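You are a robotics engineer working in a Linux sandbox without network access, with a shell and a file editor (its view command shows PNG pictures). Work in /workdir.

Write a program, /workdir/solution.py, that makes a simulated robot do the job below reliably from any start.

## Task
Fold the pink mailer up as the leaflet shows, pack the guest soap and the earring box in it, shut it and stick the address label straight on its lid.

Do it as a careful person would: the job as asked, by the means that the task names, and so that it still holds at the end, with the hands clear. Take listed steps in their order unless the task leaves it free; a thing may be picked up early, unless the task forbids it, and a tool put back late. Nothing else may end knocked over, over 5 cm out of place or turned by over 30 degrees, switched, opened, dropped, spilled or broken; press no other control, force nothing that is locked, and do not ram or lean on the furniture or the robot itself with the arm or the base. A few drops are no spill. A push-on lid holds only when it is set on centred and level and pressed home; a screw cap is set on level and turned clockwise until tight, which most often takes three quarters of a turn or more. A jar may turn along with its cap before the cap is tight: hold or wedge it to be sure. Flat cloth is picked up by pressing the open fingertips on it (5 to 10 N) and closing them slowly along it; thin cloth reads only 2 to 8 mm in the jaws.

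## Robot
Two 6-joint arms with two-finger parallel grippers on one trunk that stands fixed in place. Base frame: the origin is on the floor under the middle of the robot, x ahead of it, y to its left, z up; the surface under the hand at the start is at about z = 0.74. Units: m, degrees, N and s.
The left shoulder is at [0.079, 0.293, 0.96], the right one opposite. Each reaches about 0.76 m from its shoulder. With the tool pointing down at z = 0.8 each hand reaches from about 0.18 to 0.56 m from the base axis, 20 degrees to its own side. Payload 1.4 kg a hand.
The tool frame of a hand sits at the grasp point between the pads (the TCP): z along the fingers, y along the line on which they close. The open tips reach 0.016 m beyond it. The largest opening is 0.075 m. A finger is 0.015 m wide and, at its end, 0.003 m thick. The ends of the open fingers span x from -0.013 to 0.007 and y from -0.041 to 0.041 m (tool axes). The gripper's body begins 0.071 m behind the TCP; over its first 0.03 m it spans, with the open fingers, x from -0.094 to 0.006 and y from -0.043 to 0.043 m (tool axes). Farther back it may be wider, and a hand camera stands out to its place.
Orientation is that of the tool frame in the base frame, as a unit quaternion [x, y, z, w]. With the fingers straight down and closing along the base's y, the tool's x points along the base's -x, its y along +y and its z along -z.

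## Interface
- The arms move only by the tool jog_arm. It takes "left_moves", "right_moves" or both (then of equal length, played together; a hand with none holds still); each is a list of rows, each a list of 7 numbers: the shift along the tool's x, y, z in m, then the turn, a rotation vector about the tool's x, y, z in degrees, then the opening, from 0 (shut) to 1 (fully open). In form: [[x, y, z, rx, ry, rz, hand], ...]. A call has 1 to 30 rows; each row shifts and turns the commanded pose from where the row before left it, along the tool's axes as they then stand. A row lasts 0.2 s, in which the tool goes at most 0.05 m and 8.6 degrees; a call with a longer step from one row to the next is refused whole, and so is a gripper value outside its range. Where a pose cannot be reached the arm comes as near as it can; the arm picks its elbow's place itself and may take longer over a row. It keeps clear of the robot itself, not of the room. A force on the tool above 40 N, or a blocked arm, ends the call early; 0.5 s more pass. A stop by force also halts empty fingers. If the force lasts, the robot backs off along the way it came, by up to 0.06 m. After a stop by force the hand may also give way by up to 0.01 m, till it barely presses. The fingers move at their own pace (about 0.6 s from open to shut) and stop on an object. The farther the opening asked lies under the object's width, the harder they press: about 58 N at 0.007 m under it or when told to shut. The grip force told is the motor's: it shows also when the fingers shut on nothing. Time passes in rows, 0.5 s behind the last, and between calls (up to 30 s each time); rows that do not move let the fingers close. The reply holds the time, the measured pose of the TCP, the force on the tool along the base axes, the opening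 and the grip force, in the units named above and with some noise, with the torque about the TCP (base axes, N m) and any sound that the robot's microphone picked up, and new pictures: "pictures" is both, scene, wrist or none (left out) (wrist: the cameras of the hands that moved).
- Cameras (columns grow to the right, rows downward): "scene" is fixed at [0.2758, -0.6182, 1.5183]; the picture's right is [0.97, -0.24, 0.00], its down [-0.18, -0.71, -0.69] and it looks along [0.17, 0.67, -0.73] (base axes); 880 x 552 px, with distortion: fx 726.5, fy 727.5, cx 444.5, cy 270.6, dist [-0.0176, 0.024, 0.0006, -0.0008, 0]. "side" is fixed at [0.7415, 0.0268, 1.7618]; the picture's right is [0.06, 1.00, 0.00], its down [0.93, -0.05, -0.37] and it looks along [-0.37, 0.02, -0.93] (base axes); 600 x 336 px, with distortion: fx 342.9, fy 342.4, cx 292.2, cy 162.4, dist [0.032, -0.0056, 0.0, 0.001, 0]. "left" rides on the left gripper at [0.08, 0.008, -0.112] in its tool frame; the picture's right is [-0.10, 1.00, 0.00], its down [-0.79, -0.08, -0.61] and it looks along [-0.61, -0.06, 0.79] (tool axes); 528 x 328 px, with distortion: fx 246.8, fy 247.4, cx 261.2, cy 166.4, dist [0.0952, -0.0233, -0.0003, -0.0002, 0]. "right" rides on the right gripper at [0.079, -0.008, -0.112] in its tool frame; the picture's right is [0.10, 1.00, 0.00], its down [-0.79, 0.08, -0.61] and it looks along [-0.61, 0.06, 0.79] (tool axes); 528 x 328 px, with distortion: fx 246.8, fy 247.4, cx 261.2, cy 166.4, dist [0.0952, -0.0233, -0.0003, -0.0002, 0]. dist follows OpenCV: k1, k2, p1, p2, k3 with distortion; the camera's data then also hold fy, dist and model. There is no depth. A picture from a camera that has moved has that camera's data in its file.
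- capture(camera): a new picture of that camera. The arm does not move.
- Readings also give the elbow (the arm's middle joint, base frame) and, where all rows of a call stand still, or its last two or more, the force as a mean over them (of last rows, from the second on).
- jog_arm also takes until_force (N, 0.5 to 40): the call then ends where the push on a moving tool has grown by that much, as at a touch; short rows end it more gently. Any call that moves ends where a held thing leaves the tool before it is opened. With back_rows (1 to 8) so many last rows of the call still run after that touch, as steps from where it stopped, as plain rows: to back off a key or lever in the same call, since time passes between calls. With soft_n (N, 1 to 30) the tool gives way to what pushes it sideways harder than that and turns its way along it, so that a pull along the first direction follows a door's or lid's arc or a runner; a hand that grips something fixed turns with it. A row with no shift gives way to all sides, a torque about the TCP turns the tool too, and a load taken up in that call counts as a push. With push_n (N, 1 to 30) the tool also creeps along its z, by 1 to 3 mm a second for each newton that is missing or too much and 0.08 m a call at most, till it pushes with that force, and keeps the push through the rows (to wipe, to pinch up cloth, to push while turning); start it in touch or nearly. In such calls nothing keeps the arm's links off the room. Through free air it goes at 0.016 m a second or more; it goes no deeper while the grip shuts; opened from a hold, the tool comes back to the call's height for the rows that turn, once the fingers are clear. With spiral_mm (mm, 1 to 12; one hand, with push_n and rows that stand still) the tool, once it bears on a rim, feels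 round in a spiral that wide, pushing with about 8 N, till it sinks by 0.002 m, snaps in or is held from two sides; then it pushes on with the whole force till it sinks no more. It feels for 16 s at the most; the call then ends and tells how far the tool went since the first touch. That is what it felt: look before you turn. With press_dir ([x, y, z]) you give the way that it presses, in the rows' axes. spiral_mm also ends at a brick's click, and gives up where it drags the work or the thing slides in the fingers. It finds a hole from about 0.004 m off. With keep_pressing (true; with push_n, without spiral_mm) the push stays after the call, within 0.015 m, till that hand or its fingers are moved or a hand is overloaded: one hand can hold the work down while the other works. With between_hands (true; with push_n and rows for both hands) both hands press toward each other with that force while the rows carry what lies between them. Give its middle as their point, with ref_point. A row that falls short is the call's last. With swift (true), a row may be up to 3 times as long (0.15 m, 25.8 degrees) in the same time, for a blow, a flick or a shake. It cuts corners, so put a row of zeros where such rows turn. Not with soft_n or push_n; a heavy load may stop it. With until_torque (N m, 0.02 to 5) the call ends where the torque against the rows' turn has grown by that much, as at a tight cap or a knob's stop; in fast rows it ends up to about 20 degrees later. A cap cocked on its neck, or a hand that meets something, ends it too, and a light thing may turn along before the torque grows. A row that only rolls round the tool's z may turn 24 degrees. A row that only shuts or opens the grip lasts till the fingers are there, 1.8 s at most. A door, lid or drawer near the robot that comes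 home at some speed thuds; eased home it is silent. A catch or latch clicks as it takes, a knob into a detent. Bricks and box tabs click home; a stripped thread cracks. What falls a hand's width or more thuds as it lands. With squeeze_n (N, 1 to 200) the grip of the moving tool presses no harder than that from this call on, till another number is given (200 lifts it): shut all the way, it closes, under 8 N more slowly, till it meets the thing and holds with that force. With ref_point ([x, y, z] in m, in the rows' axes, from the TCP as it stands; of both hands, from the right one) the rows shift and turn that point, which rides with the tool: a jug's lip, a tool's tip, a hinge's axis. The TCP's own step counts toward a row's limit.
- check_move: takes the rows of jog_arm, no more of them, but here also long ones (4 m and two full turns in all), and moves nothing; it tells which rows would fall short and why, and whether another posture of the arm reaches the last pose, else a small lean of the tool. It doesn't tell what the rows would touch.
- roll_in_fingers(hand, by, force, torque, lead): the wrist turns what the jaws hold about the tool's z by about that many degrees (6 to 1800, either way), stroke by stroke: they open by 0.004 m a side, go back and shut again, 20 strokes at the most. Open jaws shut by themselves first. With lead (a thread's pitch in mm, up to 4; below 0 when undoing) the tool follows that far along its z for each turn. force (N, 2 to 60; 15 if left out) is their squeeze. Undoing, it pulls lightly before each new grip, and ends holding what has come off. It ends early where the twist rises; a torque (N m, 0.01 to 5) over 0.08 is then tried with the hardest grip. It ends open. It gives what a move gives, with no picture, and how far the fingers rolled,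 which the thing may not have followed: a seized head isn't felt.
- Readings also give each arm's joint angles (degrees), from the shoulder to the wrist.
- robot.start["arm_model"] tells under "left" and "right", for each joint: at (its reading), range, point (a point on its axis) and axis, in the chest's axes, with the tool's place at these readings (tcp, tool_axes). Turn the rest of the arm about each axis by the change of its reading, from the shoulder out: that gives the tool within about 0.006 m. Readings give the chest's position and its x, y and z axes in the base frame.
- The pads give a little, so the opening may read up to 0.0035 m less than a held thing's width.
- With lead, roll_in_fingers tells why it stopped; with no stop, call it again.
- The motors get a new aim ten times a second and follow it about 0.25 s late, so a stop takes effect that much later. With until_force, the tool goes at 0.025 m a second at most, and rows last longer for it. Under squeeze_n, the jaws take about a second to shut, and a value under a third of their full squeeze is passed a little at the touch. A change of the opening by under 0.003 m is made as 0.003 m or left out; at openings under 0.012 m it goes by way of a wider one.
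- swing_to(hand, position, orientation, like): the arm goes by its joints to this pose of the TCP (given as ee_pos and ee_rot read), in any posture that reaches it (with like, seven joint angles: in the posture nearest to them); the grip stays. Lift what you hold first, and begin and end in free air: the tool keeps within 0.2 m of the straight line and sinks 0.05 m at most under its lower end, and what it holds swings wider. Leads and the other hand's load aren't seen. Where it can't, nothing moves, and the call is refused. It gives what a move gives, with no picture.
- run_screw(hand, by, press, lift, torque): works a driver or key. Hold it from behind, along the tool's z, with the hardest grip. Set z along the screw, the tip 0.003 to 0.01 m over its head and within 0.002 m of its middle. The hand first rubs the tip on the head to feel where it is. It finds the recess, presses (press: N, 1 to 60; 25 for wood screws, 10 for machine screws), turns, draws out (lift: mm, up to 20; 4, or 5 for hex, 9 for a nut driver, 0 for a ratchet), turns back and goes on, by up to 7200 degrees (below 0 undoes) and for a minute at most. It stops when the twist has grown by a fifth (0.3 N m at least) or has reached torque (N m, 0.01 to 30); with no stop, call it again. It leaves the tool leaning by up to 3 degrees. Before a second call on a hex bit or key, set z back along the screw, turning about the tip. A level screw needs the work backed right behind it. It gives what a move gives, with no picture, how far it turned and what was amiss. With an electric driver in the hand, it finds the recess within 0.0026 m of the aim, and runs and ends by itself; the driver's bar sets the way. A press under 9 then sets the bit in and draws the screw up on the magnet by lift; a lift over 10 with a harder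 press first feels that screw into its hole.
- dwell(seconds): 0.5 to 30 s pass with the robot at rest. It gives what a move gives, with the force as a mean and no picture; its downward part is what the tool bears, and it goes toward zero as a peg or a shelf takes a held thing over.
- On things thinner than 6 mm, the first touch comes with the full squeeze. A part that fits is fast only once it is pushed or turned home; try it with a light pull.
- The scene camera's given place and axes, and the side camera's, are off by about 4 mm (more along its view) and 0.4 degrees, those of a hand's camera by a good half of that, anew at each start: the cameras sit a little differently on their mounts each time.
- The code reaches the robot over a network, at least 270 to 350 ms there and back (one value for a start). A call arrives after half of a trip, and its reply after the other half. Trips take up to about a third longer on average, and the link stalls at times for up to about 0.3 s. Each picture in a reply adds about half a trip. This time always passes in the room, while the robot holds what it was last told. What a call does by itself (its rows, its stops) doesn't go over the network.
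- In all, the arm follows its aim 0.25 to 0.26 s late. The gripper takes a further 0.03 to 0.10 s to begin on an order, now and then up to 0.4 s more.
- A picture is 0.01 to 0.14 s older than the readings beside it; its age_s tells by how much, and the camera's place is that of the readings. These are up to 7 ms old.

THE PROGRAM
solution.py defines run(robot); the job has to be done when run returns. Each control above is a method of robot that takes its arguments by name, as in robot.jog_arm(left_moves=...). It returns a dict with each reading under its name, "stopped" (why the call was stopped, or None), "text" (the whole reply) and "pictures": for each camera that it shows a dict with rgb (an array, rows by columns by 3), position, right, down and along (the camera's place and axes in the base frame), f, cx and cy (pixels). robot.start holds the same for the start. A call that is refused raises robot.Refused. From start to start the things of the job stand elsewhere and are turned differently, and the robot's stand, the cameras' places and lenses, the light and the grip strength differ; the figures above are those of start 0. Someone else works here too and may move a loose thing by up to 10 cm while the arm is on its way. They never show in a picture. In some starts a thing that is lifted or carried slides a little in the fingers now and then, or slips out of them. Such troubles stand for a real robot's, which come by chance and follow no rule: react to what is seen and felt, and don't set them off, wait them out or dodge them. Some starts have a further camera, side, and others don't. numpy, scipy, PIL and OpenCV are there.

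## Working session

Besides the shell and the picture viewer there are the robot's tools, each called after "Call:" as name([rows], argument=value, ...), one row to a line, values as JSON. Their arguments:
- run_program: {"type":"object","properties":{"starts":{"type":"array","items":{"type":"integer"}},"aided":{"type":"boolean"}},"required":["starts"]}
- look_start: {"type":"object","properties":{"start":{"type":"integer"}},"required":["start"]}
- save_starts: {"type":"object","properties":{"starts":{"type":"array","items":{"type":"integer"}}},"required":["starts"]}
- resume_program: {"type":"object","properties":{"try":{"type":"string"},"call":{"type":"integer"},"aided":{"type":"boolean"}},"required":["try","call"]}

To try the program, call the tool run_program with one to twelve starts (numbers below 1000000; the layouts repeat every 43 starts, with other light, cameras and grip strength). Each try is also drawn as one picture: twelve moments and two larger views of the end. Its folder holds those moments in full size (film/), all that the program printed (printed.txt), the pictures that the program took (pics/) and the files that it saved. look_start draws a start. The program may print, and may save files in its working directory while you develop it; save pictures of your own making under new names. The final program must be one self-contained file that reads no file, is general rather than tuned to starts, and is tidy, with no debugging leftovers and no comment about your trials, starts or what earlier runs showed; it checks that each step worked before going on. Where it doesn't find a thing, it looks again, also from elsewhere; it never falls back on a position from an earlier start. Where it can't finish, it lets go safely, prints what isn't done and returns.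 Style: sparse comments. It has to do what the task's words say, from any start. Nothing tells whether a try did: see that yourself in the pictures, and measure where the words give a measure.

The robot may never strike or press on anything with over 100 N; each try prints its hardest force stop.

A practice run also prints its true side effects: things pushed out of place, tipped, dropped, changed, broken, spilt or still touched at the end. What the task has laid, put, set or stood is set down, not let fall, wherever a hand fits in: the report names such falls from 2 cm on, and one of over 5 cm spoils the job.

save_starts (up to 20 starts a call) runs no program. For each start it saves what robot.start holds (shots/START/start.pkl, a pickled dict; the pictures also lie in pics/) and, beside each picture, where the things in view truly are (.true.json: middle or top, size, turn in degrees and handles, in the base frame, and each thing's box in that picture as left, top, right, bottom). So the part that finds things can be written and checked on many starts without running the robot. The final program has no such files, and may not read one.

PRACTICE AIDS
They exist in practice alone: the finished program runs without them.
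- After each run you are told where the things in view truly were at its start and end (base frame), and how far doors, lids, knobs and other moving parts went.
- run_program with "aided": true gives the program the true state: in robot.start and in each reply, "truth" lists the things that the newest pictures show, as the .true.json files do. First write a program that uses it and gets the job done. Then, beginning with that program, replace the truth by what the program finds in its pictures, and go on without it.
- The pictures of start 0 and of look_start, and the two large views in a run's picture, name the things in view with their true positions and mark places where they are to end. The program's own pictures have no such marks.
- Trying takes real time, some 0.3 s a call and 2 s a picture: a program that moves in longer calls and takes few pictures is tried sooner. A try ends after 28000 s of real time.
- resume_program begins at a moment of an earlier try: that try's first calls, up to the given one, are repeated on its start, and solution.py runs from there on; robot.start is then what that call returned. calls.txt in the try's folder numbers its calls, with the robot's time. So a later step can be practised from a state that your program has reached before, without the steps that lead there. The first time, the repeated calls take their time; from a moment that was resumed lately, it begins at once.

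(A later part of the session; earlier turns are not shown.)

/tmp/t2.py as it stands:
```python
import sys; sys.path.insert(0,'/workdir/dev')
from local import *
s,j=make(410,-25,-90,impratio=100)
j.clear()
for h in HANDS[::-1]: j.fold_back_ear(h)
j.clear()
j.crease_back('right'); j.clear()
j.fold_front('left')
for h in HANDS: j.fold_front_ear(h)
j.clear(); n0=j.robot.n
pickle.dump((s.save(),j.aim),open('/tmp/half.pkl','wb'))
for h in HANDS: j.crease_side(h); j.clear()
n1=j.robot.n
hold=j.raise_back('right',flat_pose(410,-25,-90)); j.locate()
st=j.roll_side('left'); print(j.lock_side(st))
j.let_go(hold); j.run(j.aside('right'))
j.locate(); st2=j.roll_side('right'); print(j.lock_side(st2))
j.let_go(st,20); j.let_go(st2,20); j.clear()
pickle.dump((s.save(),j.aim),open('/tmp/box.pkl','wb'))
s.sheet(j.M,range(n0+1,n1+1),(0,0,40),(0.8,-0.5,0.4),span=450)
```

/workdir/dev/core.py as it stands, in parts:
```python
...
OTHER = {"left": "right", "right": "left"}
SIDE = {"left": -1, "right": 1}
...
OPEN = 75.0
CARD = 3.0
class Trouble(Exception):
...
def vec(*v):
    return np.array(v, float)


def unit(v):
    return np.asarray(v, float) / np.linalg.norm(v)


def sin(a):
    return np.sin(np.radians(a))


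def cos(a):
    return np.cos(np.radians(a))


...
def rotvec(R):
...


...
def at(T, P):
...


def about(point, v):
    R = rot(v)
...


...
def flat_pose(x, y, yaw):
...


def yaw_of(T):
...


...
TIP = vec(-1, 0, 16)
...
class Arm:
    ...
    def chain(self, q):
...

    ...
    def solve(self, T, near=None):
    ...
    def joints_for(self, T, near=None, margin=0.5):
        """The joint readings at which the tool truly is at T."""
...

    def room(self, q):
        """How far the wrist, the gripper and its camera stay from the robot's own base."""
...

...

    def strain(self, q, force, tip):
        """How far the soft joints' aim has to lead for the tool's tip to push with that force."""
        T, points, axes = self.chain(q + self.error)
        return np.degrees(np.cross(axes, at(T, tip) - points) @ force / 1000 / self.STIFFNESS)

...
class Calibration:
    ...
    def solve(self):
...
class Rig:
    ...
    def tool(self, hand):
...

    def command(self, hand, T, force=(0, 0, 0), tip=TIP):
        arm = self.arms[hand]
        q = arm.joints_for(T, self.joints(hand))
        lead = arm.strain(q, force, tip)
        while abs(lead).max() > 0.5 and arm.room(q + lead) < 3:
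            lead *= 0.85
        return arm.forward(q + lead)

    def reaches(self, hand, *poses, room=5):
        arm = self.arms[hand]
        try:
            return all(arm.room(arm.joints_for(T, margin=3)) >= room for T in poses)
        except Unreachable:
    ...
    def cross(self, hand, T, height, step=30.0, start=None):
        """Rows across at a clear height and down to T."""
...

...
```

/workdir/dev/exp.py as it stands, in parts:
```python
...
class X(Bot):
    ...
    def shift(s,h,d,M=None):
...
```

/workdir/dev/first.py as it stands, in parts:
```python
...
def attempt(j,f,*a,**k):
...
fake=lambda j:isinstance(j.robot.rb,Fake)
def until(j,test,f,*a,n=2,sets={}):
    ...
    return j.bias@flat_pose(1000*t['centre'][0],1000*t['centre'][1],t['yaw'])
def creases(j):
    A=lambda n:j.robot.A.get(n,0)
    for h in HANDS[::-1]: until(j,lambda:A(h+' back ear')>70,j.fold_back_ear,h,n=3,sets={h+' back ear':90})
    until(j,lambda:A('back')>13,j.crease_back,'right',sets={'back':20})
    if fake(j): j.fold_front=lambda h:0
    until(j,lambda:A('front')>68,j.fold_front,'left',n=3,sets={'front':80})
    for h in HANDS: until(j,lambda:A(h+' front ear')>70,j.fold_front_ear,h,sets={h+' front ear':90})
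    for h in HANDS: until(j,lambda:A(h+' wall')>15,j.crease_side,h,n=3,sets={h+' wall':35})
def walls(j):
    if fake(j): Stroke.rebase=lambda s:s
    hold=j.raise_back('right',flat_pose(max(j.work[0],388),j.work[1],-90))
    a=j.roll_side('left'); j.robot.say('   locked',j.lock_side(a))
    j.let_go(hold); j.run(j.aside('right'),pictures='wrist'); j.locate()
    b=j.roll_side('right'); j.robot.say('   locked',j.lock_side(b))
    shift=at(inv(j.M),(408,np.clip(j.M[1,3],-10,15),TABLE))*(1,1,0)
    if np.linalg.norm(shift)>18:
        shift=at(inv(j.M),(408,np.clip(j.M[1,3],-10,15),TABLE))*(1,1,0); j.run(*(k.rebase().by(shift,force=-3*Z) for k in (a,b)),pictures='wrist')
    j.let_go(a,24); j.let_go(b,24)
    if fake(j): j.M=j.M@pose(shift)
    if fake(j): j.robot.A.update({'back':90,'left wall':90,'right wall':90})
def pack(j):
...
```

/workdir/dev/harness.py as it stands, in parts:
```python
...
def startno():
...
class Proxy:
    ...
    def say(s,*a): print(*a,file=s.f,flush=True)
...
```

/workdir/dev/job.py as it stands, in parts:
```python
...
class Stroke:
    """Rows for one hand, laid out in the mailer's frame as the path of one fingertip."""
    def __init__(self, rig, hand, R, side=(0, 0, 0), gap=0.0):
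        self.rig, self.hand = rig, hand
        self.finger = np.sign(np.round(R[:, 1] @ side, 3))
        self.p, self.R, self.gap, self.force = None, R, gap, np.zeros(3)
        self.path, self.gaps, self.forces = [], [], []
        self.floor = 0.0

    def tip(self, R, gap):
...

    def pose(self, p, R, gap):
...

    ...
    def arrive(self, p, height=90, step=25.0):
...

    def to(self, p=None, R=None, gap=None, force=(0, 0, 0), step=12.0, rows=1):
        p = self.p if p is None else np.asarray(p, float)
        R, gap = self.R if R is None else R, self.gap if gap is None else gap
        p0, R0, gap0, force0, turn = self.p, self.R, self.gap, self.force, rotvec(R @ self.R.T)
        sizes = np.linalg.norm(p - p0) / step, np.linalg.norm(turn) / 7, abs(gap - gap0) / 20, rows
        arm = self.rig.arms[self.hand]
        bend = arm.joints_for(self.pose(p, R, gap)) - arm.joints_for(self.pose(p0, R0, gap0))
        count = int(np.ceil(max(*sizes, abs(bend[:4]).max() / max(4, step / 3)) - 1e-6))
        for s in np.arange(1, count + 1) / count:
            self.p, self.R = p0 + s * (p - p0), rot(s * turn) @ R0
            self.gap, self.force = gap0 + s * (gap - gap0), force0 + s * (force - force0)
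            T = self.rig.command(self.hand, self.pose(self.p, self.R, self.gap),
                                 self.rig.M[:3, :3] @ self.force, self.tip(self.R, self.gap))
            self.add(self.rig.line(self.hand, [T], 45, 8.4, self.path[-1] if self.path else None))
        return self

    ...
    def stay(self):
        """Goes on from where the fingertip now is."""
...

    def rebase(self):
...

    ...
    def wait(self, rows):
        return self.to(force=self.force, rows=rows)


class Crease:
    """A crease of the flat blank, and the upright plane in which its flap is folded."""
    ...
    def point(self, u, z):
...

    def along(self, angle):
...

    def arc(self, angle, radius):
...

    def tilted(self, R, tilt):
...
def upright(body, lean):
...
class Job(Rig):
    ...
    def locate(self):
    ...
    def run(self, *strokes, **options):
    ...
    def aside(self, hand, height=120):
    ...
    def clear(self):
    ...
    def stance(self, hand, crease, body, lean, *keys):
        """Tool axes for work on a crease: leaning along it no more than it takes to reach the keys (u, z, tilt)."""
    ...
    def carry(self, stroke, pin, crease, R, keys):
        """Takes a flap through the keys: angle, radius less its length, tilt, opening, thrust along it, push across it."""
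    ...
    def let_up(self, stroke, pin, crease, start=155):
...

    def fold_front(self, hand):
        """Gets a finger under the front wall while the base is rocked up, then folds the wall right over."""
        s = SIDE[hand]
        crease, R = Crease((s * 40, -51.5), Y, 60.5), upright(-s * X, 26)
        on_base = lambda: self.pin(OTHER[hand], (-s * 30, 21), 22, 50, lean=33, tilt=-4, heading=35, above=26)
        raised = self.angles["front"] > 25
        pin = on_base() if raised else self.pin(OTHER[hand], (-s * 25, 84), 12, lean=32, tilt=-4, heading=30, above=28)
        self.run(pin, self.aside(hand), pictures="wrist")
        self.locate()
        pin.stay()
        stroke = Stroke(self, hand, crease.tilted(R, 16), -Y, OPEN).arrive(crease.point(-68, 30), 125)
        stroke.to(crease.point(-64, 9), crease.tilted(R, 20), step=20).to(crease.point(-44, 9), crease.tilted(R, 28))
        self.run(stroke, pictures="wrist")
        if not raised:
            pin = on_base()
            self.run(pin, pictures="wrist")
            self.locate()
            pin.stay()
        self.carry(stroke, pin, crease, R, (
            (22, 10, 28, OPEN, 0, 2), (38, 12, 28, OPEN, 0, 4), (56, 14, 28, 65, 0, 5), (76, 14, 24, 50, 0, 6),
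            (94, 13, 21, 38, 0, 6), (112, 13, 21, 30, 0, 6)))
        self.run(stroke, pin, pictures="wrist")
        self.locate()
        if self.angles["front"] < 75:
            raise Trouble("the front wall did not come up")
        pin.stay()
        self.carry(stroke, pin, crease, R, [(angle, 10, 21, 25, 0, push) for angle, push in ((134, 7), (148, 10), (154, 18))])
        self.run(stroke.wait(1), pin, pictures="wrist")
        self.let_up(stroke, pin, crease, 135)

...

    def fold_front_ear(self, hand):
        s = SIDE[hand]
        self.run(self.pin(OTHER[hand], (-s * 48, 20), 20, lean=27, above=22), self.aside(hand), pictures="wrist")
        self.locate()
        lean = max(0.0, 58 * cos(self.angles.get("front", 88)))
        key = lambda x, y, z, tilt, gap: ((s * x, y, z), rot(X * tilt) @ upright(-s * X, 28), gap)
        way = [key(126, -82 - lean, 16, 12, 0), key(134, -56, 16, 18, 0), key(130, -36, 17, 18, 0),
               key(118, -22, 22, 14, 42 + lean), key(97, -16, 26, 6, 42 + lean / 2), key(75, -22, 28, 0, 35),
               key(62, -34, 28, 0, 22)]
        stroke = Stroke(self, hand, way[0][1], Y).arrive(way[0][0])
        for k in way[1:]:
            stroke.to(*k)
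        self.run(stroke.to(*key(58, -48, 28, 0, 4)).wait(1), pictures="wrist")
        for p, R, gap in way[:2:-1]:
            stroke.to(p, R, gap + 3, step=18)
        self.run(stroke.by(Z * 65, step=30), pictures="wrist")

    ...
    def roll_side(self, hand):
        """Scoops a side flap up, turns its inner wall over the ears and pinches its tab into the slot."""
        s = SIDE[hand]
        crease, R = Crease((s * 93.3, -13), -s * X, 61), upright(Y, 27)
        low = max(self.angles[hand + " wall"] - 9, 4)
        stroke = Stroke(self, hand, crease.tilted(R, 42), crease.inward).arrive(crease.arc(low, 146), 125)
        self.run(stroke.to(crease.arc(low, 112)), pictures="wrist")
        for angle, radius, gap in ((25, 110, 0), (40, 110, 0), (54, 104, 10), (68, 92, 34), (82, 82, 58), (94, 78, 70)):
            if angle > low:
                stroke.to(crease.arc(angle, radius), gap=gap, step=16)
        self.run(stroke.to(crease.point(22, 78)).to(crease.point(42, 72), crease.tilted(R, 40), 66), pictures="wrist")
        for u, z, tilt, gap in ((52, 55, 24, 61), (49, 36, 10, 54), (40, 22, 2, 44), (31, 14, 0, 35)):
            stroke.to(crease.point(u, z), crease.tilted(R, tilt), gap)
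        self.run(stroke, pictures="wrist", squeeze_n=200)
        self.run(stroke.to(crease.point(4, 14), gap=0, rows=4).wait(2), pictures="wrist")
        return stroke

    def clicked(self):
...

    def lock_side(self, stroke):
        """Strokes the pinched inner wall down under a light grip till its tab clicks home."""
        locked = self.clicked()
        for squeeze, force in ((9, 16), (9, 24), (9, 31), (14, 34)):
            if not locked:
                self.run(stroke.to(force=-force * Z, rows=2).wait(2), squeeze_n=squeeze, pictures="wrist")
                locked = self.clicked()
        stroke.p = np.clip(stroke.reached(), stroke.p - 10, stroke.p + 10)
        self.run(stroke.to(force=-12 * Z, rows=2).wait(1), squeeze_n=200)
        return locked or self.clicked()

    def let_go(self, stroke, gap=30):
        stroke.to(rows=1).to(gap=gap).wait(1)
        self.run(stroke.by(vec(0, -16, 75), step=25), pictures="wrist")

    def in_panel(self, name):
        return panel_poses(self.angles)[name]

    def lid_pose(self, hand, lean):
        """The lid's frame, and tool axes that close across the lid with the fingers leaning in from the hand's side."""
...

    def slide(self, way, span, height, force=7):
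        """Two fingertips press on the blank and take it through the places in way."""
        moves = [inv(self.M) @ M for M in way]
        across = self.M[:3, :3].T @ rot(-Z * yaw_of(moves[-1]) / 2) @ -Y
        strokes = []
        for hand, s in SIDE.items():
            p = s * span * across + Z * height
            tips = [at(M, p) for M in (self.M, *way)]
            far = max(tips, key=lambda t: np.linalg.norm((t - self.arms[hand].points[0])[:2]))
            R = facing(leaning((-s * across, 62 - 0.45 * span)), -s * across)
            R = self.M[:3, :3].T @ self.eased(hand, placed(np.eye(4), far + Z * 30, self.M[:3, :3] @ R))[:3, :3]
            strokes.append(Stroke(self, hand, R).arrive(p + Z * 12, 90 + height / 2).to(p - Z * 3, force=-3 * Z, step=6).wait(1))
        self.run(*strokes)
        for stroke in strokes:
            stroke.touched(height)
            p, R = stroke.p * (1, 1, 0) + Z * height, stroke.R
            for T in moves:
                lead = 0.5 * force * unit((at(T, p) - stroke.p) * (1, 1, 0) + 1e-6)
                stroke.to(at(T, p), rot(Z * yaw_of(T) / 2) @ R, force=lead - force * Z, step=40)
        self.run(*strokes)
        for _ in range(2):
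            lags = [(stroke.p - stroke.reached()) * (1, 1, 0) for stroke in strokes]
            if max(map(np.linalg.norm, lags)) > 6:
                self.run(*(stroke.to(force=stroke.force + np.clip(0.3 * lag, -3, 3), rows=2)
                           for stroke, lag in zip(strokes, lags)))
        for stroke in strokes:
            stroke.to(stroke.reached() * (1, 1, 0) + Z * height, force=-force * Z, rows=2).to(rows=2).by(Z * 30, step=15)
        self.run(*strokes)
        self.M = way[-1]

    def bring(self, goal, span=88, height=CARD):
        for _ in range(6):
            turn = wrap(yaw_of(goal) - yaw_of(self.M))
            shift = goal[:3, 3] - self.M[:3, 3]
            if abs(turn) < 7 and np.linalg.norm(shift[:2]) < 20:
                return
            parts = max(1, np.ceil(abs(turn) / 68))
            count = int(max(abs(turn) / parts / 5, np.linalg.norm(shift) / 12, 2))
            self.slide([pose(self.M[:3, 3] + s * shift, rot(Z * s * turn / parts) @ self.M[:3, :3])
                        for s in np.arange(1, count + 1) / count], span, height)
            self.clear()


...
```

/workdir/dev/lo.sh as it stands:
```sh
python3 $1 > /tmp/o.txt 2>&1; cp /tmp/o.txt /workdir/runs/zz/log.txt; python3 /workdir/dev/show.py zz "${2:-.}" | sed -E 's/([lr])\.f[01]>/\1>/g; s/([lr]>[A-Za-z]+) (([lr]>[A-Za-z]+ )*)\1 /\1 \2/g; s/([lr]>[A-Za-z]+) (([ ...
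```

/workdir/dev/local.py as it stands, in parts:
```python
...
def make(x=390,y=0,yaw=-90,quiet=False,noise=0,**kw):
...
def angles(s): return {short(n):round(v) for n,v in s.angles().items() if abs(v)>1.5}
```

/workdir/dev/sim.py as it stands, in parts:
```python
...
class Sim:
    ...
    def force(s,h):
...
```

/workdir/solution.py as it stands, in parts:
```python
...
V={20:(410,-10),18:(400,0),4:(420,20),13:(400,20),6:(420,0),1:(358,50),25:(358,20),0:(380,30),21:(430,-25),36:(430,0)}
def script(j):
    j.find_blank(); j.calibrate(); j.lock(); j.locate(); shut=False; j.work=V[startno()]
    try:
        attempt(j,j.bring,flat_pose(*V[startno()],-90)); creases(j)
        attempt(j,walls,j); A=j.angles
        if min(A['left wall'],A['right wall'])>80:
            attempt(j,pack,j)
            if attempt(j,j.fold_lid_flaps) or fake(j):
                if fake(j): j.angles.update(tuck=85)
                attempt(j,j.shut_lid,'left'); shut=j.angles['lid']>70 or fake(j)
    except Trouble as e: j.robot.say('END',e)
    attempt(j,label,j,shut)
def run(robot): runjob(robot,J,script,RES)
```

```bash
cd /workdir && cp dev/job.py dev/job_ctx11.py && cp dev/core.py dev/core_ctx11.py
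python - <<'E'
import re
p='/workdir/dev/core.py'; s=open(p).read()
s=s.replace('''    def strain(self, q, force, tip):
        """How far the soft joints' aim has to lead for the tool's tip to push with that force."""
        T, points, axes = self.chain(q + self.error)
        return np.degrees(np.cross(axes, at(T, tip) - points) @ force / 1000 / self.STIFFNESS)''','''    def strain(self, q, force, tip, moment):
        """How far the soft joints' aim has to lead for the tool's tip to exert that force and moment."""
        T, points, axes = self.chain(q + self.error)
        return np.degrees((np.cross(axes, at(T, tip) - points) @ force / 1000 + axes @ moment) / self.STIFFNESS)''')
s=s.replace('''    def command(self, hand, T, force=(0, 0, 0), tip=TIP):''','''    def command(self, hand, T, force=(0, 0, 0), tip=TIP, moment=(0, 0, 0)):''')
s=s.replace('lead = arm.strain(q, force, tip)','lead = arm.strain(q, force, tip, moment)')
s=s.replace('''        arm = self.arms[hand]
        try:
            return all(arm.room(arm.joints_for(T, margin=3)) >= room for T in poses)
        except Unreachable:
            return False
''','''        arm = self.arms[hand]
        try:
            for T in poses:
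                q = arm.joints_for(T, margin=3)
                arm.solve(pose(8 * unit(T[:3, 3] - arm.points[1])) @ T, q)
                if arm.room(q) < room:
                    return False
        except Unreachable:
            return False
        return True
''')
open(p,'w').write(s)
p='/workdir/dev/job.py'; s=open(p).read()
s=s.replace('''    def to(self, p=None, R=None, gap=None, force=(0, 0, 0), step=12.0, rows=1):''','''    def to(self, p=None, R=None, gap=None, force=(0, 0, 0), step=12.0, rows=1, moment=(0, 0, 0)):''')
s=s.replace('''        self.floor = 0.0
''','''        self.floor, self.moment = 0.0, np.zeros(3)
''')
s=s.replace('''        p0, R0, gap0, force0, turn = self.p, self.R, self.gap, self.force, rotvec(R @ self.R.T)
''','''        p0, R0, gap0, force0, moment0, turn = self.p, self.R, self.gap, self.force, self.moment, rotvec(R @ self.R.T)
''')
s=s.replace('''            T = self.rig.command(self.hand, self.pose(self.p, self.R, self.gap),
                                 self.rig.M[:3, :3] @ self.force, self.tip(self.R, self.gap))''','''            self.moment, axes = moment0 + s * (moment - moment0), self.rig.M[:3, :3]
            T = self.rig.command(self.hand, self.pose(self.p, self.R, self.gap),
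                                 axes @ self.force, self.tip(self.R, self.gap), axes @ self.moment)''')
s=s.replace('return self.to(force=self.force, rows=rows)','return self.to(force=self.force, rows=rows, moment=self.moment)')
a=s.index('    def fold_front(self, hand):'); b=s.index('    def fold_front_ear(self, hand):')
s=s[:a]+'''    def scoop(self, hand, crease, R, u, z, tilt=29):
        """Slides one open finger down past a raised edge at (u, z) and in under it."""
        slope = sin(tilt) / cos(tilt)
        stroke = Stroke(self, hand, crease.tilted(R, tilt), -crease.inward, OPEN)
        stroke.arrive(crease.point(u - 12 - 10 * slope, z + 10), 125)
        stroke.to(crease.point(u - 9 + (z - 8) * slope, 8), step=15)
        return stroke.to(crease.point(u + 3 + (z - 8) * slope, 8))

    def fold_front(self, hand):
        """Gets a finger under the front wall while the base is rocked up, then folds the wall right over."""
        s = SIDE[hand]
        crease, R = Crease((s * 40, -51.5), Y, 60.5), upright(-s * X, 26)
        on_base = lambda: self.pin(OTHER[hand], (-s * 30, 21), 22, 50, lean=33, tilt=-4, heading=35, above=26)
        raised = self.angles["front"] > 25
        pin = on_base() if raised else self.pin(OTHER[hand], (-s * 25, 84), 12, lean=32, tilt=-4, heading=30, above=28)
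        self.run(pin, self.aside(hand), pictures="wrist")
        self.locate()
        pin.stay()
        _, y, z = at(self.rocked(not raised) @ self.in_panel("front"), (0, -112, 0))
        stroke = self.scoop(hand, crease, R, y + 51.5, min(z, 60))
        self.run(stroke, pictures="wrist")
        if not raised:
            pin = on_base()
            self.run(pin, pictures="wrist")
            self.locate()
            pin.stay()
        self.carry(stroke, pin, crease, R, (
            (34, 16, 28, OPEN, 0, 4), (56, 14, 28, 65, 0, 5), (76, 14, 24, 50, 0, 6),
            (94, 13, 21, 38, 0, 6), (112, 13, 21, 30, 0, 6)))
        self.run(stroke, pin, pictures="wrist")
        self.locate()
        if self.angles["front"] < 75:
            raise Trouble("the front wall did not come up")
        pin.stay()
        self.carry(stroke, pin, crease, R, [(angle, 10, 21, 25, 0, push) for angle, push in ((134, 7), (148, 10), (154, 18))])
        self.run(stroke.wait(1), pin, pictures="wrist")
        self.let_up(stroke, pin, crease, 135)

    def rocked(self, pinned=True):
        """The base's pose while the back wall is pinned flat."""
        return about(vec(0, 51.5, CARD / 2), -X * self.angles["back"] * pinned)

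    def crease_side(self, hand):
        """Gets a finger under the end of a side flap while the base is rocked up, and bends the flap up."""
        s = SIDE[hand]
        self.run(self.pin(OTHER[hand], (-s * 30, 84), 14, 110, lean=18, tilt=-3, heading=10, above=30), self.aside(hand), pictures="wrist")
        self.locate()
        base, flap = self.rocked(), Crease((s * 93.3, -30), -s * X, 128)
        _, y, z = at(base, flap.origin)
        crease = Crease((s * 93.3, y), -s * X, 128)
        R = self.stance(hand, crease, Y, 12, (-130, 8, 29))
        stroke = self.scoop(hand, crease, R, -128, z + 128 * sin(self.angles[hand + " wall"]))
        for angle, radius in ((2, 112), (14, 110), (28, 110), (42, 110), (55, 110), (67, 110), (78, 110)):
            stroke.to(at(base, flap.arc(angle, radius)), force=1.5 * flap.along(angle + 90), step=22)
        self.run(stroke, pictures="wrist")
        self.run(stroke.to(at(base, flap.arc(56, 116)), step=25).to(at(base, flap.arc(46, 160)), step=22), pictures="wrist")

'''+s[b:]
s=s.replace('''        for angle, radius, gap in ((25, 110, 0), (40, 110, 0), (54, 104, 10), (68, 92, 34), (82, 82, 58), (94, 78, 70)):
            if angle > low:
                stroke.to(crease.arc(angle, radius), gap=gap, step=16)
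        self.run(stroke.to(crease.point(22, 78)).to(crease.point(42, 72), crease.tilted(R, 40), 66), pictures="wrist")
        for u, z, tilt, gap in ((52, 55, 24, 61), (49, 36, 10, 54), (40, 22, 2, 44), (31, 14, 0, 35)):''','''        for angle, radius, gap in ((25, 110, 0), (40, 110, 0), (54, 108, 10), (68, 103, 30), (82, 98, 50), (94, 95, 62)):
            if angle > low:
                stroke.to(crease.arc(angle, radius), gap=gap, step=16)
        self.run(stroke.to(crease.point(24, 92), gap=70).to(crease.point(40, 78), crease.tilted(R, 40), 70), pictures="wrist")
        for u, z, tilt, gap in ((50, 57, 24, 63), (49, 36, 10, 56), (40, 22, 2, 46), (31, 14, 0, 37)):''')
a=s.index('    def lock_side(self, stroke):'); b=s.index('    def let_go(self, stroke, gap=30):')
s=s[:a]+'''    def lock_side(self, stroke):
        """Rolls the pinching fingers outward, which draws the inner wall down till its tab clicks home."""
        s, R, locked = SIDE[stroke.hand], stroke.R, self.clicked()
        stroke.finger, stroke.gap = 0, 0
        p = stroke.rebase().p
        self.run(stroke.to(force=-12 * Z, rows=2).wait(1), squeeze_n=20, pictures="wrist")
        locked |= self.clicked()
        for roll in (8, 14, 20):
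            T = about(p * (1, 1, 0) + 38 * Z, -s * roll * Y)
            self.run(stroke.to(at(T, p), T[:3, :3] @ R, force=-15 * Z, moment=-0.9 * s * Y, rows=3).wait(1), pictures="wrist")
            locked |= self.clicked()
            if locked:
                break
        if locked:
            self.run(stroke.to(gap=30, rows=2).to(p + 3 * Z, R, rows=2), pictures="wrist")
        self.run(stroke.to(p, R, rows=2).to(gap=0).wait(2).to(force=-12 * Z, rows=2).wait(1), squeeze_n=200, pictures="wrist")
        return locked or self.clicked()

'''+s[b:]
open(p,'w').write(s)
E
sh dev/lo.sh /tmp/t2.py 'fold_front:|crease_side|roll_side|lock_side' | cut -c1-200; cat dev/local.py
```

```text
== zz
2 7s fold_back_ear:242 l[-44 80 6] F[0 0 20] w-2 M(-0,-0,-0)  l>back 
3 10s catch:211 r[107 76 3] F[0 0 10] w75 M(0,0,-0)  l>back r>table 
4 14s fold_back_ear:253 l[-44 80 6] F[-1 0 21] w-2 r[79 76 53] F[3 0 11] w35 M(-0,-0,-0)  l>back r>RBE r>table RBE=83
5 16s fold_back_ear:255 l[-44 80 6] F[0 0 20] w-2 r[34 76 14] F[0 0 10] w25 M(-0,0,-0)  l>back r>RBE RBE=173
6 18s let_up:235 l[-44 80 6] F[0 0 21] w-2 r[102 79 74] F[0 0 0] w25 M(-0,0,-0)  l>back r>RBE RBE=90
7 24s fold_back_ear:242 r[44 80 6] F[0 0 20] w-2 M(-8,-10,0)  l>back r>back 
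8 27s catch:211 l[-108 77 4] F[0 0 11] w75 M(-0,0,0)  l>table r>back 
9 31s fold_back_ear:253 l[-80 77 53] F[-3 1 11] w35 r[52 90 6] F[1 1 21] w-2 M(0,0,0)  l>LBE l>table r>RBE r>back LBE=82
10 33s fold_back_ear:255 l[-35 76 14] F[-1 -1 9] w25 r[52 90 6] F[0 0 20] w-2 M(0,0,-0)  l>LBE r>RBE r>back LBE=173
11 35s let_up:235 l[-103 81 74] F[0 0 0] w25 r[52 90 6] F[0 0 21] w-2 M(0,0,-0)  l>LBE r>RBE r>back LBE=90
12 39s clear:189 M(7,-10,-1)  r>RBE r>back 
13 43s take_back_ear:347 r[88 84 33] F[0 0 0] w2 M(-1,-0,1)  r>RBE 
14 50s crease_back:263 r[89 43 46] F[0 0 2] w2 M(0,-11,1,t1)  r>RBE B=48
15 51s crease_back:263 r[90 40 45] F[4 1 2] w2 M(3,-15,2,t1)  r>RBE B=50 RBE=92
16 57s crease_back:265 r[88 59 100] F[0 0 0] w36 M(-0,-1,-1,t22)  r>RBE B=22 RBE=90
18 64s fold_front:282 r[24 87 6] F[1 0 13] w-2 M(-1,-2,-2,t22)  r>back 
19 68s fold_front:287 l[-36 -41 27] F[0 -2 1] w75 M(0,1,0,t22)  l>front r>back 
20 72s fold_front:290 r[27 22 8] F[1 0 24] w-2 M(-1,-3,-0,t5)  l>front r>back r>base F=38
21 74s fold_front:296 l[-45 -28 46] F[-2 -6 -1] w30 r[26 30 6] F[-1 4 20] w-2 M(-4,9,-5)  l>front r>base F=87
22 76s fold_front:302 l[-38 -2 27] F[0 -9 17] w25 r[27 27 6] F[0 6 22] w-2 M(-2,4,-2)  l>front r>base F=151
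23 79s let_up:235 l[-32 -68 89] F[0 0 0] w25 r[26 27 6] F[0 1 22] w-2 M(-2,4,-3)  l>front r>base F=78
24 84s fold_front_ear:326 l[-194 -71 142] F[0 0 0] w75 r[44 16 6] F[0 0 20] w-2 M(7,3,-4)  r>base r.palm>front 
25 91s fold_front_ear:336 l[-70 -52 26] F[-5 0 1] w22 M(-0,0,-0)  l>LFE l>front r>base F=80 LFE=153
26 92s fold_front_ear:336 l[-68 -50 26] F[-6 -1 0] w6 M(0,0,-0)  l>LFE l>front r>base F=89 LFE=173
27 95s fold_front_ear:339 l[-111 -50 82] F[0 0 0] w57 M(0,0,-0)  l>LFE l>front r>base F=78 LFE=90
28 99s fold_front_ear:326 l[-43 17 6] F[0 0 19] w-2 M(6,-7,-1)  l>base l>LFE r>base NEAR (7, 'body', 'body', 4) 
29 106s fold_front_ear:336 r[68 -50 26] F[4 1 0] w6 M(-0,0,0)  l>base r>RFE r>front NEAR (31, 'right', 'BASE', 6) F=89 RFE=173
30 109s fold_front_ear:339 r[111 -51 82] F[0 0 0] w57 M(0,0,0)  l>base r>RFE r>front F=78 RFE=90
31 113s clear:189 l[-187 -87 140] F[0 0 0] w75 M(-4,-3,-1,t22)  l>base 
32 118s crease_side:312 l[-186 -92 140] F[0 0 0] w75 r[28 84 4] F[0 0 13] w-2 M(-1,-2,-2,t22)  r>back 
33 124s crease_side:321 l[-82 24 151] F[-1 0 -1] w75 M(0,1,0,t23)  l>LI r>back B=24 LI=15 LT=22 LW=63
34 126s crease_side:322 l[-173 28 158] F[0 0 0] w75 M(0,0,0,t22)  l>LI r>back LI=4 LT=8 LW=29
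35 129s clear:189 l[-183 -102 140] F[0 0 0] w75 M(1,0,0,t22)  r>back 
36 134s crease_side:312 l[-27 82 5] F[0 -1 13] w-2 M(-0,1,-0,t22)  l>back 
Traceback (most recent call last):
  File "/workdir/dev/job.py", line 317, in crease_side
core.Unreachable: a flap is out of reach
"run job scripts in the stand-in; perception is replaced by the truth plus noise"
import sys; sys.path.insert(0,'/workdir/dev')
from harness import *
from sim import Sim
from job import *
os.makedirs('/tmp/dry',exist_ok=True); os.chdir('/tmp/dry')
Sim.clearance=staticmethod(clearance)
class Local(Job):
    lifted=Aided.lifted
    noise=0
    def locate(j,*a,**k):
        s=j.robot.rb; M=s.mailer(); n=s.rng.normal(size=3)*j.noise*[1,1,.4]; j.M=flat_pose(M[0,3]+n[0],M[1,3]+n[1],yaw_of(M)+n[2]); j.angles=s.angles()
def make(x=390,y=0,yaw=-90,quiet=False,noise=0,**kw):
    kw.setdefault('things',{'guest soap':flat_pose(420,330,20),'earring box':flat_pose(330,350,50)})
    s=Sim(20,M=flat_pose(x,y,yaw),**kw); p=Proxy(s); j=Local(p); p.job=j; j.noise=noise; j.locate(); p.snap=lambda:None
    if not quiet: p.f=sys.stdout; s.film=[]
    return s,j
def angles(s): return {short(n):round(v) for n,v in s.angles().items() if abs(v)>1.5}
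```

```bash
cd /workdir && cat > /tmp/q.py <<'E'
import sys; sys.path.insert(0,'/workdir/dev')
from local import *
s,j=make(410,-25,-90,quiet=True)
arm=j.arms['right']
for xw in (358,385,410):
  for lean in (0,6,12,18):
    M=flat_pose(xw,-25,-90); c=Crease((93.3,-24),-X,128); R=c.tilted(upright(Y,lean),29)
    st=Stroke(j,'right',R,X,OPEN); j.M=M
    T=st.pose(c.point(-118,8),R,OPEN)
    try: q=arm.solve(T); print(xw,lean,q,round(arm.room(q)))
    except Trouble as e: print(xw,lean,e)
E
python /tmp/q.py
```

```text
358 0 [  1.5  29.6 123.1  26.5  61.    1.7] 50
358 6 [  1.2  25.3 129.7  17.5  61.3   4.7] 36
358 12 [  1.1  21.3 136.1   8.3  62.    7.8] 24
358 18 [  1.1  17.7 143.1  -1.7  62.9  10.9] 11
385 0 [  1.4  33.7 115.6  29.9  61.    1.6] 76
385 6 [  1.1  29.4 122.5  20.6  61.3   4.6] 62
385 12 [  1.   25.4 129.2  11.2  61.9   7.6] 51
385 18 [  1.   21.7 136.5   0.9  62.9  10.8] 38
410 0 [  1.3  37.7 108.3  33.3  61.    1.5] 100
410 6 [  1.   33.2 115.6  23.8  61.3   4.5] 87
410 12 [  0.9  29.2 122.6  14.   61.9   7.6] 75
410 18 [  1.   25.5 130.1   3.6  62.9  10.7] 63
```

```bash
cd /workdir && python - <<'E'
p='/workdir/dev/job.py'; s=open(p).read()
s=s.replace('R = self.stance(hand, crease, Y, 12, (-130, 8, 29))','R = self.stance(hand, crease, Y, 3, (-130, 8, 29))')
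s=s.replace('''    def slide(self, way, span, height, force=7):''','''    def slide(self, way, span, height, row, force=7):''')
s=s.replace('p = s * span * across + Z * height','p = s * span * across + vec(0, row, height)')
s=s.replace('''    def bring(self, goal, span=88, height=CARD):''','''    def bring(self, goal, span=88, height=CARD, row=0):''')
s=s.replace('for s in np.arange(1, count + 1) / count], span, height)','for s in np.arange(1, count + 1) / count], span, height, row)')
s=s.replace('if abs(turn) < 7 and np.linalg.norm(shift[:2]) < 20:','if abs(turn) < 6 and np.linalg.norm(shift[:2]) < 20:')
open(p,'w').write(s)
p='/tmp/t2.py'; s=open(p).read()
s=s.replace("j.fold_front('left')\n","j.fold_front('left'); j.clear(); print(yaw_of(j.M)); j.bring(flat_pose(410,-25,-90),62,3,20); print(yaw_of(j.M))\n")
open(p,'w').write(s)
E
sh dev/lo.sh /tmp/t2.py 'slide|crease_side|roll_side|lock_side|^[-TF]' | cut -c1-200 | tail -32
```

```text
45 160s clear:189 l[-198 -68 140] F[0 0 0] w75 M(-1,-0,-0,t18)  l>back 
46 164s take_back_ear:347 l[-89 87 33] F[0 0 0] w2 M(1,1,-0,t18)  l>LBE 
47 171s raise_back:360 l[-89 51 44] F[-1 1 2] w1 M(0,-15,-1)  l>LBE B=37
48 172s raise_back:360 l[-89 49 46] F[0 0 2] w2 M(-0,-17,-1)  l>LBE 
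49 176s take_back_ear:347 r[90 58 49] F[2 1 0] w2 M(-0,-1,0)  l>LBE r>RBE B=35
50 178s raise_back:363 l[-86 43 101] F[0 0 0] w36 M(-1,-11,0,t4)  l>LBE r>RBE B=27
51 183s raise_back:365 l[-199 -66 140] F[0 0 0] w75 r[90 27 41] F[0 1 13] w2 M(3,-18,3)  r>RBE B=69
52 188s raise_back:369 r[83 22 44] F[1 -4 26] w2 M(-6,-10,1,t3)  r.cam>table r>RBE r>RFE NEAR (28, 'right', 'BASE', 8) B=82 F=80 RFE=92
53 191s raise_back:373 r[101 84 40] F[-4 -1 10] w2 M(9,53,-1)  r.cam>table r>RBE r>RFE NEAR (29, 'right', 'BASE', 0) RBE=88 RFE=90
54 192s raise_back:375 r[90 34 40] F[0 3 16] w2 M(-0,-1,0)  r>RBE r>RFE RBE=90 RFE=92
55 196s roll_side:385 l[-199 -9 44] F[0 0 0] w-2 M(0,-0,-0)  r>RBE r>RFE 
56 200s roll_side:389 l[-83 -7 59] F[-1 0 1] w70 M(0,-1,0)  l>LI r>RBE r>RFE LI=23 LT=55 LW=86
57 204s roll_side:392 l[-77 -6 19] F[0 0 2] w37 M(0,-1,0)  l>LW l>LI r>RBE r>RFE LI=78 LT=73 LW=88
58 206s roll_side:393 l[-90 -6 17] F[0 0 2] w8 M(0,-1,0) !! heard: click  l>LW l>LI r>RBE r>RFE LI=91 LT=90 LW=90
59 207s lock_side:404 l[-90 -6 17] F[0 0 9] w9 M(0,-1,0)  l>LW l>LI r>RBE r>RFE 
60 209s lock_side:408 l[-92 -6 16] F[-1 1 12] w13 M(0,-1,0)  l>LW l>LI r>RBE r>RFE 
61 211s lock_side:413 l[-92 -8 19] F[0 0 0] w30 M(0,-1,0)  l>LW l>LI r>RBE r>RFE 
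62 214s lock_side:414 l[-90 -6 18] F[1 0 11] w8 M(0,-1,0)  l>LW l>LI r>RBE r>RFE 
True
63 217s let_go:419 r[89 18 114] F[0 0 0] w30 M(0,-1,0)  l>LW l>LI r>RBE r>RFE F=82 RFE=90
64 220s M(0,-1,0)  l>LW l>LI 
65 224s roll_side:385 r[199 -9 44] F[0 0 0] w-2 M(-0,-0,0)  l>LW l>LI 
66 228s roll_side:389 r[83 -8 58] F[1 0 1] w70 M(-0,-0,-0)  l>LW l>LI r>RI RI=23 RT=55 RW=86
67 232s roll_side:392 r[77 -6 19] F[0 0 2] w37 M(-0,-0,-0)  l>LW l>LI r>RI r>RW RI=70 RT=81 RW=88
68 234s roll_side:393 r[90 -6 17] F[0 0 1] w8 M(-0,-0,-0) !! heard: click  l>LW l>LI r>RI r>RW RI=91 RT=90 RW=90
69 236s lock_side:404 r[90 -6 16] F[-1 0 9] w9 M(-0,-0,-0)  l>LW l>LI r>RI r>RW 
70 238s lock_side:408 r[93 -7 16] F[1 1 11] w13 M(-0,-0,-0)  l>LW l>LI r>RI r>RW 
71 240s lock_side:413 r[92 -7 19] F[0 0 0] w30 M(-0,-0,-0)  l>LW l>LI r>RI r>RW 
72 243s lock_side:414 r[90 -6 18] F[-1 1 10] w8 M(-0,-1,-0)  l>LW l>LI r>RI r>RW 
True
73 245s let_go:419 l[-88 -21 91] F[0 0 0] w20 M(-0,-1,-0)  l>LW l>LI r>RI r>RW 
74 247s let_go:419 r[88 -22 90] F[0 0 0] w20 M(0,-1,-0)  r>RI r>RW 
```

```bash
cd /workdir && python - <<'E'
p='/workdir/dev/first.py'; s=open(p).read()
s=s.replace("""    for h in HANDS: until(j,lambda:A(h+' front ear')""","""    square(j)
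    for h in HANDS: until(j,lambda:A(h+' front ear')""")
s=s.replace("""    for h in HANDS: until(j,lambda:A(h+' wall')>15""","""    square(j)
    for h in HANDS: until(j,lambda:A(h+' wall')>15""")
s=s.replace("""def creases(j):""","""def square(j):
    j.robot.say('   at',j.M[:2,3],round(yaw_of(j.M)))
    if abs(yaw_of(j.M)+90)>6 or np.linalg.norm(j.M[:2,3]-j.work)>20: attempt(j,j.bring,flat_pose(*j.work,-90),62,3,20); j.robot.say('   at',j.M[:2,3],round(yaw_of(j.M)))
def lock(j,st):
    ok=j.lock_side(st); j.robot.say('   locked',ok)
    if not ok and not fake(j) and j.robot.A[st.hand+' top']<79:
        j.run(st.to(rows=2).to(gap=16).wait(1).to(gap=0).wait(2)); ok=j.lock_side(st); j.robot.say('   again',ok)
        for f in (14,22,30):
            if not ok: j.run(st.to(force=-f*Z,rows=2).wait(1),squeeze_n=7); ok=j.clicked()
        j.run(st.rebase().to(force=-12*Z,rows=2).wait(1),squeeze_n=200,pictures='wrist')
def creases(j):""")
s=s.replace("j.robot.say('   locked',j.lock_side(a))","lock(j,a)").replace("j.robot.say('   locked',j.lock_side(b))","lock(j,b)")
open(p,'w').write(s)
p='/workdir/solution.py'; s=open(p).read()
s=s.replace("attempt(j,j.bring,flat_pose(*V[startno()],-90))","attempt(j,j.bring,flat_pose(*V[startno()],-87))")
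s=s.replace("    attempt(j,label,j,shut)\n","    if shut: attempt(j,label,j,shut)\n")
open(p,'w').write(s)
E
export OMP_NUM_THREADS=1; timeout 550 python dev/dry.py 21 25 2>&1 | tail -30; cat dev/dry.py
```

```text
call 81 clearance (27, 'j4', 'j4', 2)
call 82 clearance (11, 'j4', 'j4', 2)
call 83 clearance (23, 'j4', 'j4', 0)
call 157 clearance (13, 'j4', 'body', 3)
21 calls 159 sim time 501
call 53 clearance (29, 'right', 'BASE', 14)
call 54 clearance (30, 'right', 'BASE', 0)
call 56 clearance (18, 'left', 'BASE', 12)
call 57 clearance (20, 'left', 'BASE', 0)
call 58 clearance (25, 'left', 'BASE', 0)
call 59 clearance (28, 'left', 'BASE', 0)
call 60 clearance (26, 'left', 'BASE', 0)
call 61 clearance (26, 'left', 'BASE', 0)
call 62 clearance (26, 'left', 'BASE', 0)
call 63 clearance (21, 'j4', 'j4', 2)
call 64 clearance (26, 'left', 'BASE', 0)
call 65 clearance (26, 'left', 'BASE', 0)
call 66 clearance (26, 'left', 'BASE', 0)
call 67 clearance (26, 'left', 'BASE', 0)
call 68 clearance (26, 'left', 'BASE', 0)
call 69 clearance (26, 'left', 'BASE', 0)
call 70 clearance (26, 'left', 'BASE', 0)
call 71 clearance (26, 'left', 'BASE', 0)
call 72 clearance (26, 'left', 'BASE', 0)
call 73 clearance (18, 'j4', 'j4', 2)
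call 74 clearance (3, 'j4', 'j4', 2)
call 75 clearance (11, 'j4', 'j4', 0)
call 76 clearance (29, 'left', 'BASE', 0)
call 143 clearance (13, 'j4', 'body', 3)
25 calls 145 sim time 463
import sys,os; sys.path.insert(0,'/workdir/dev'); sys.path.insert(0,'/workdir')
import solution, harness
for n in sys.argv[1:]:
    os.makedirs(f'/tmp/d_start{n}',exist_ok=True); os.chdir(f'/tmp/d_start{n}')
    f=harness.Fake(int(n),getattr(solution,'RES',None)); solution.run(f); print(n,'calls',f.n,'sim time',round(f.r['clock']))
```

```bash
cd /workdir && python - <<'E'
p='/workdir/dev/first.py'; s=open(p).read()
a=s.index("    b=j.roll_side('right')"); b=s.index("    if fake(j): j.robot.A.update({'back':90")
s=s[:a]+"""    b=j.roll_side('right'); j.let_go(a,24); j.run(j.aside('left'),pictures='wrist'); j.locate(); lock(j,b); j.locate()
    goal=flat_pose(408,np.clip(j.M[1,3],-10,15),-90); T=inv(j.M)@goal
    j.run(b.rebase().to(at(T,b.p),T[:3,:3]@b.R,force=-2*Z).wait(1),pictures='wrist')
    if fake(j): j.M=goal; b.p=at(inv(T),b.p)
    j.locate(); b.rebase(); b.R=(inv(j.M)@j.tool('right'))[:3,:3]; j.let_go(b,24)
"""+s[b:]
open(p,'w').write(s)
E
export OMP_NUM_THREADS=1; timeout 550 python dev/dry.py 21 2>&1 | tail -30
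```

```text
call 158 clearance (13, 'j4', 'body', 3)
21 calls 160 sim time 505
```

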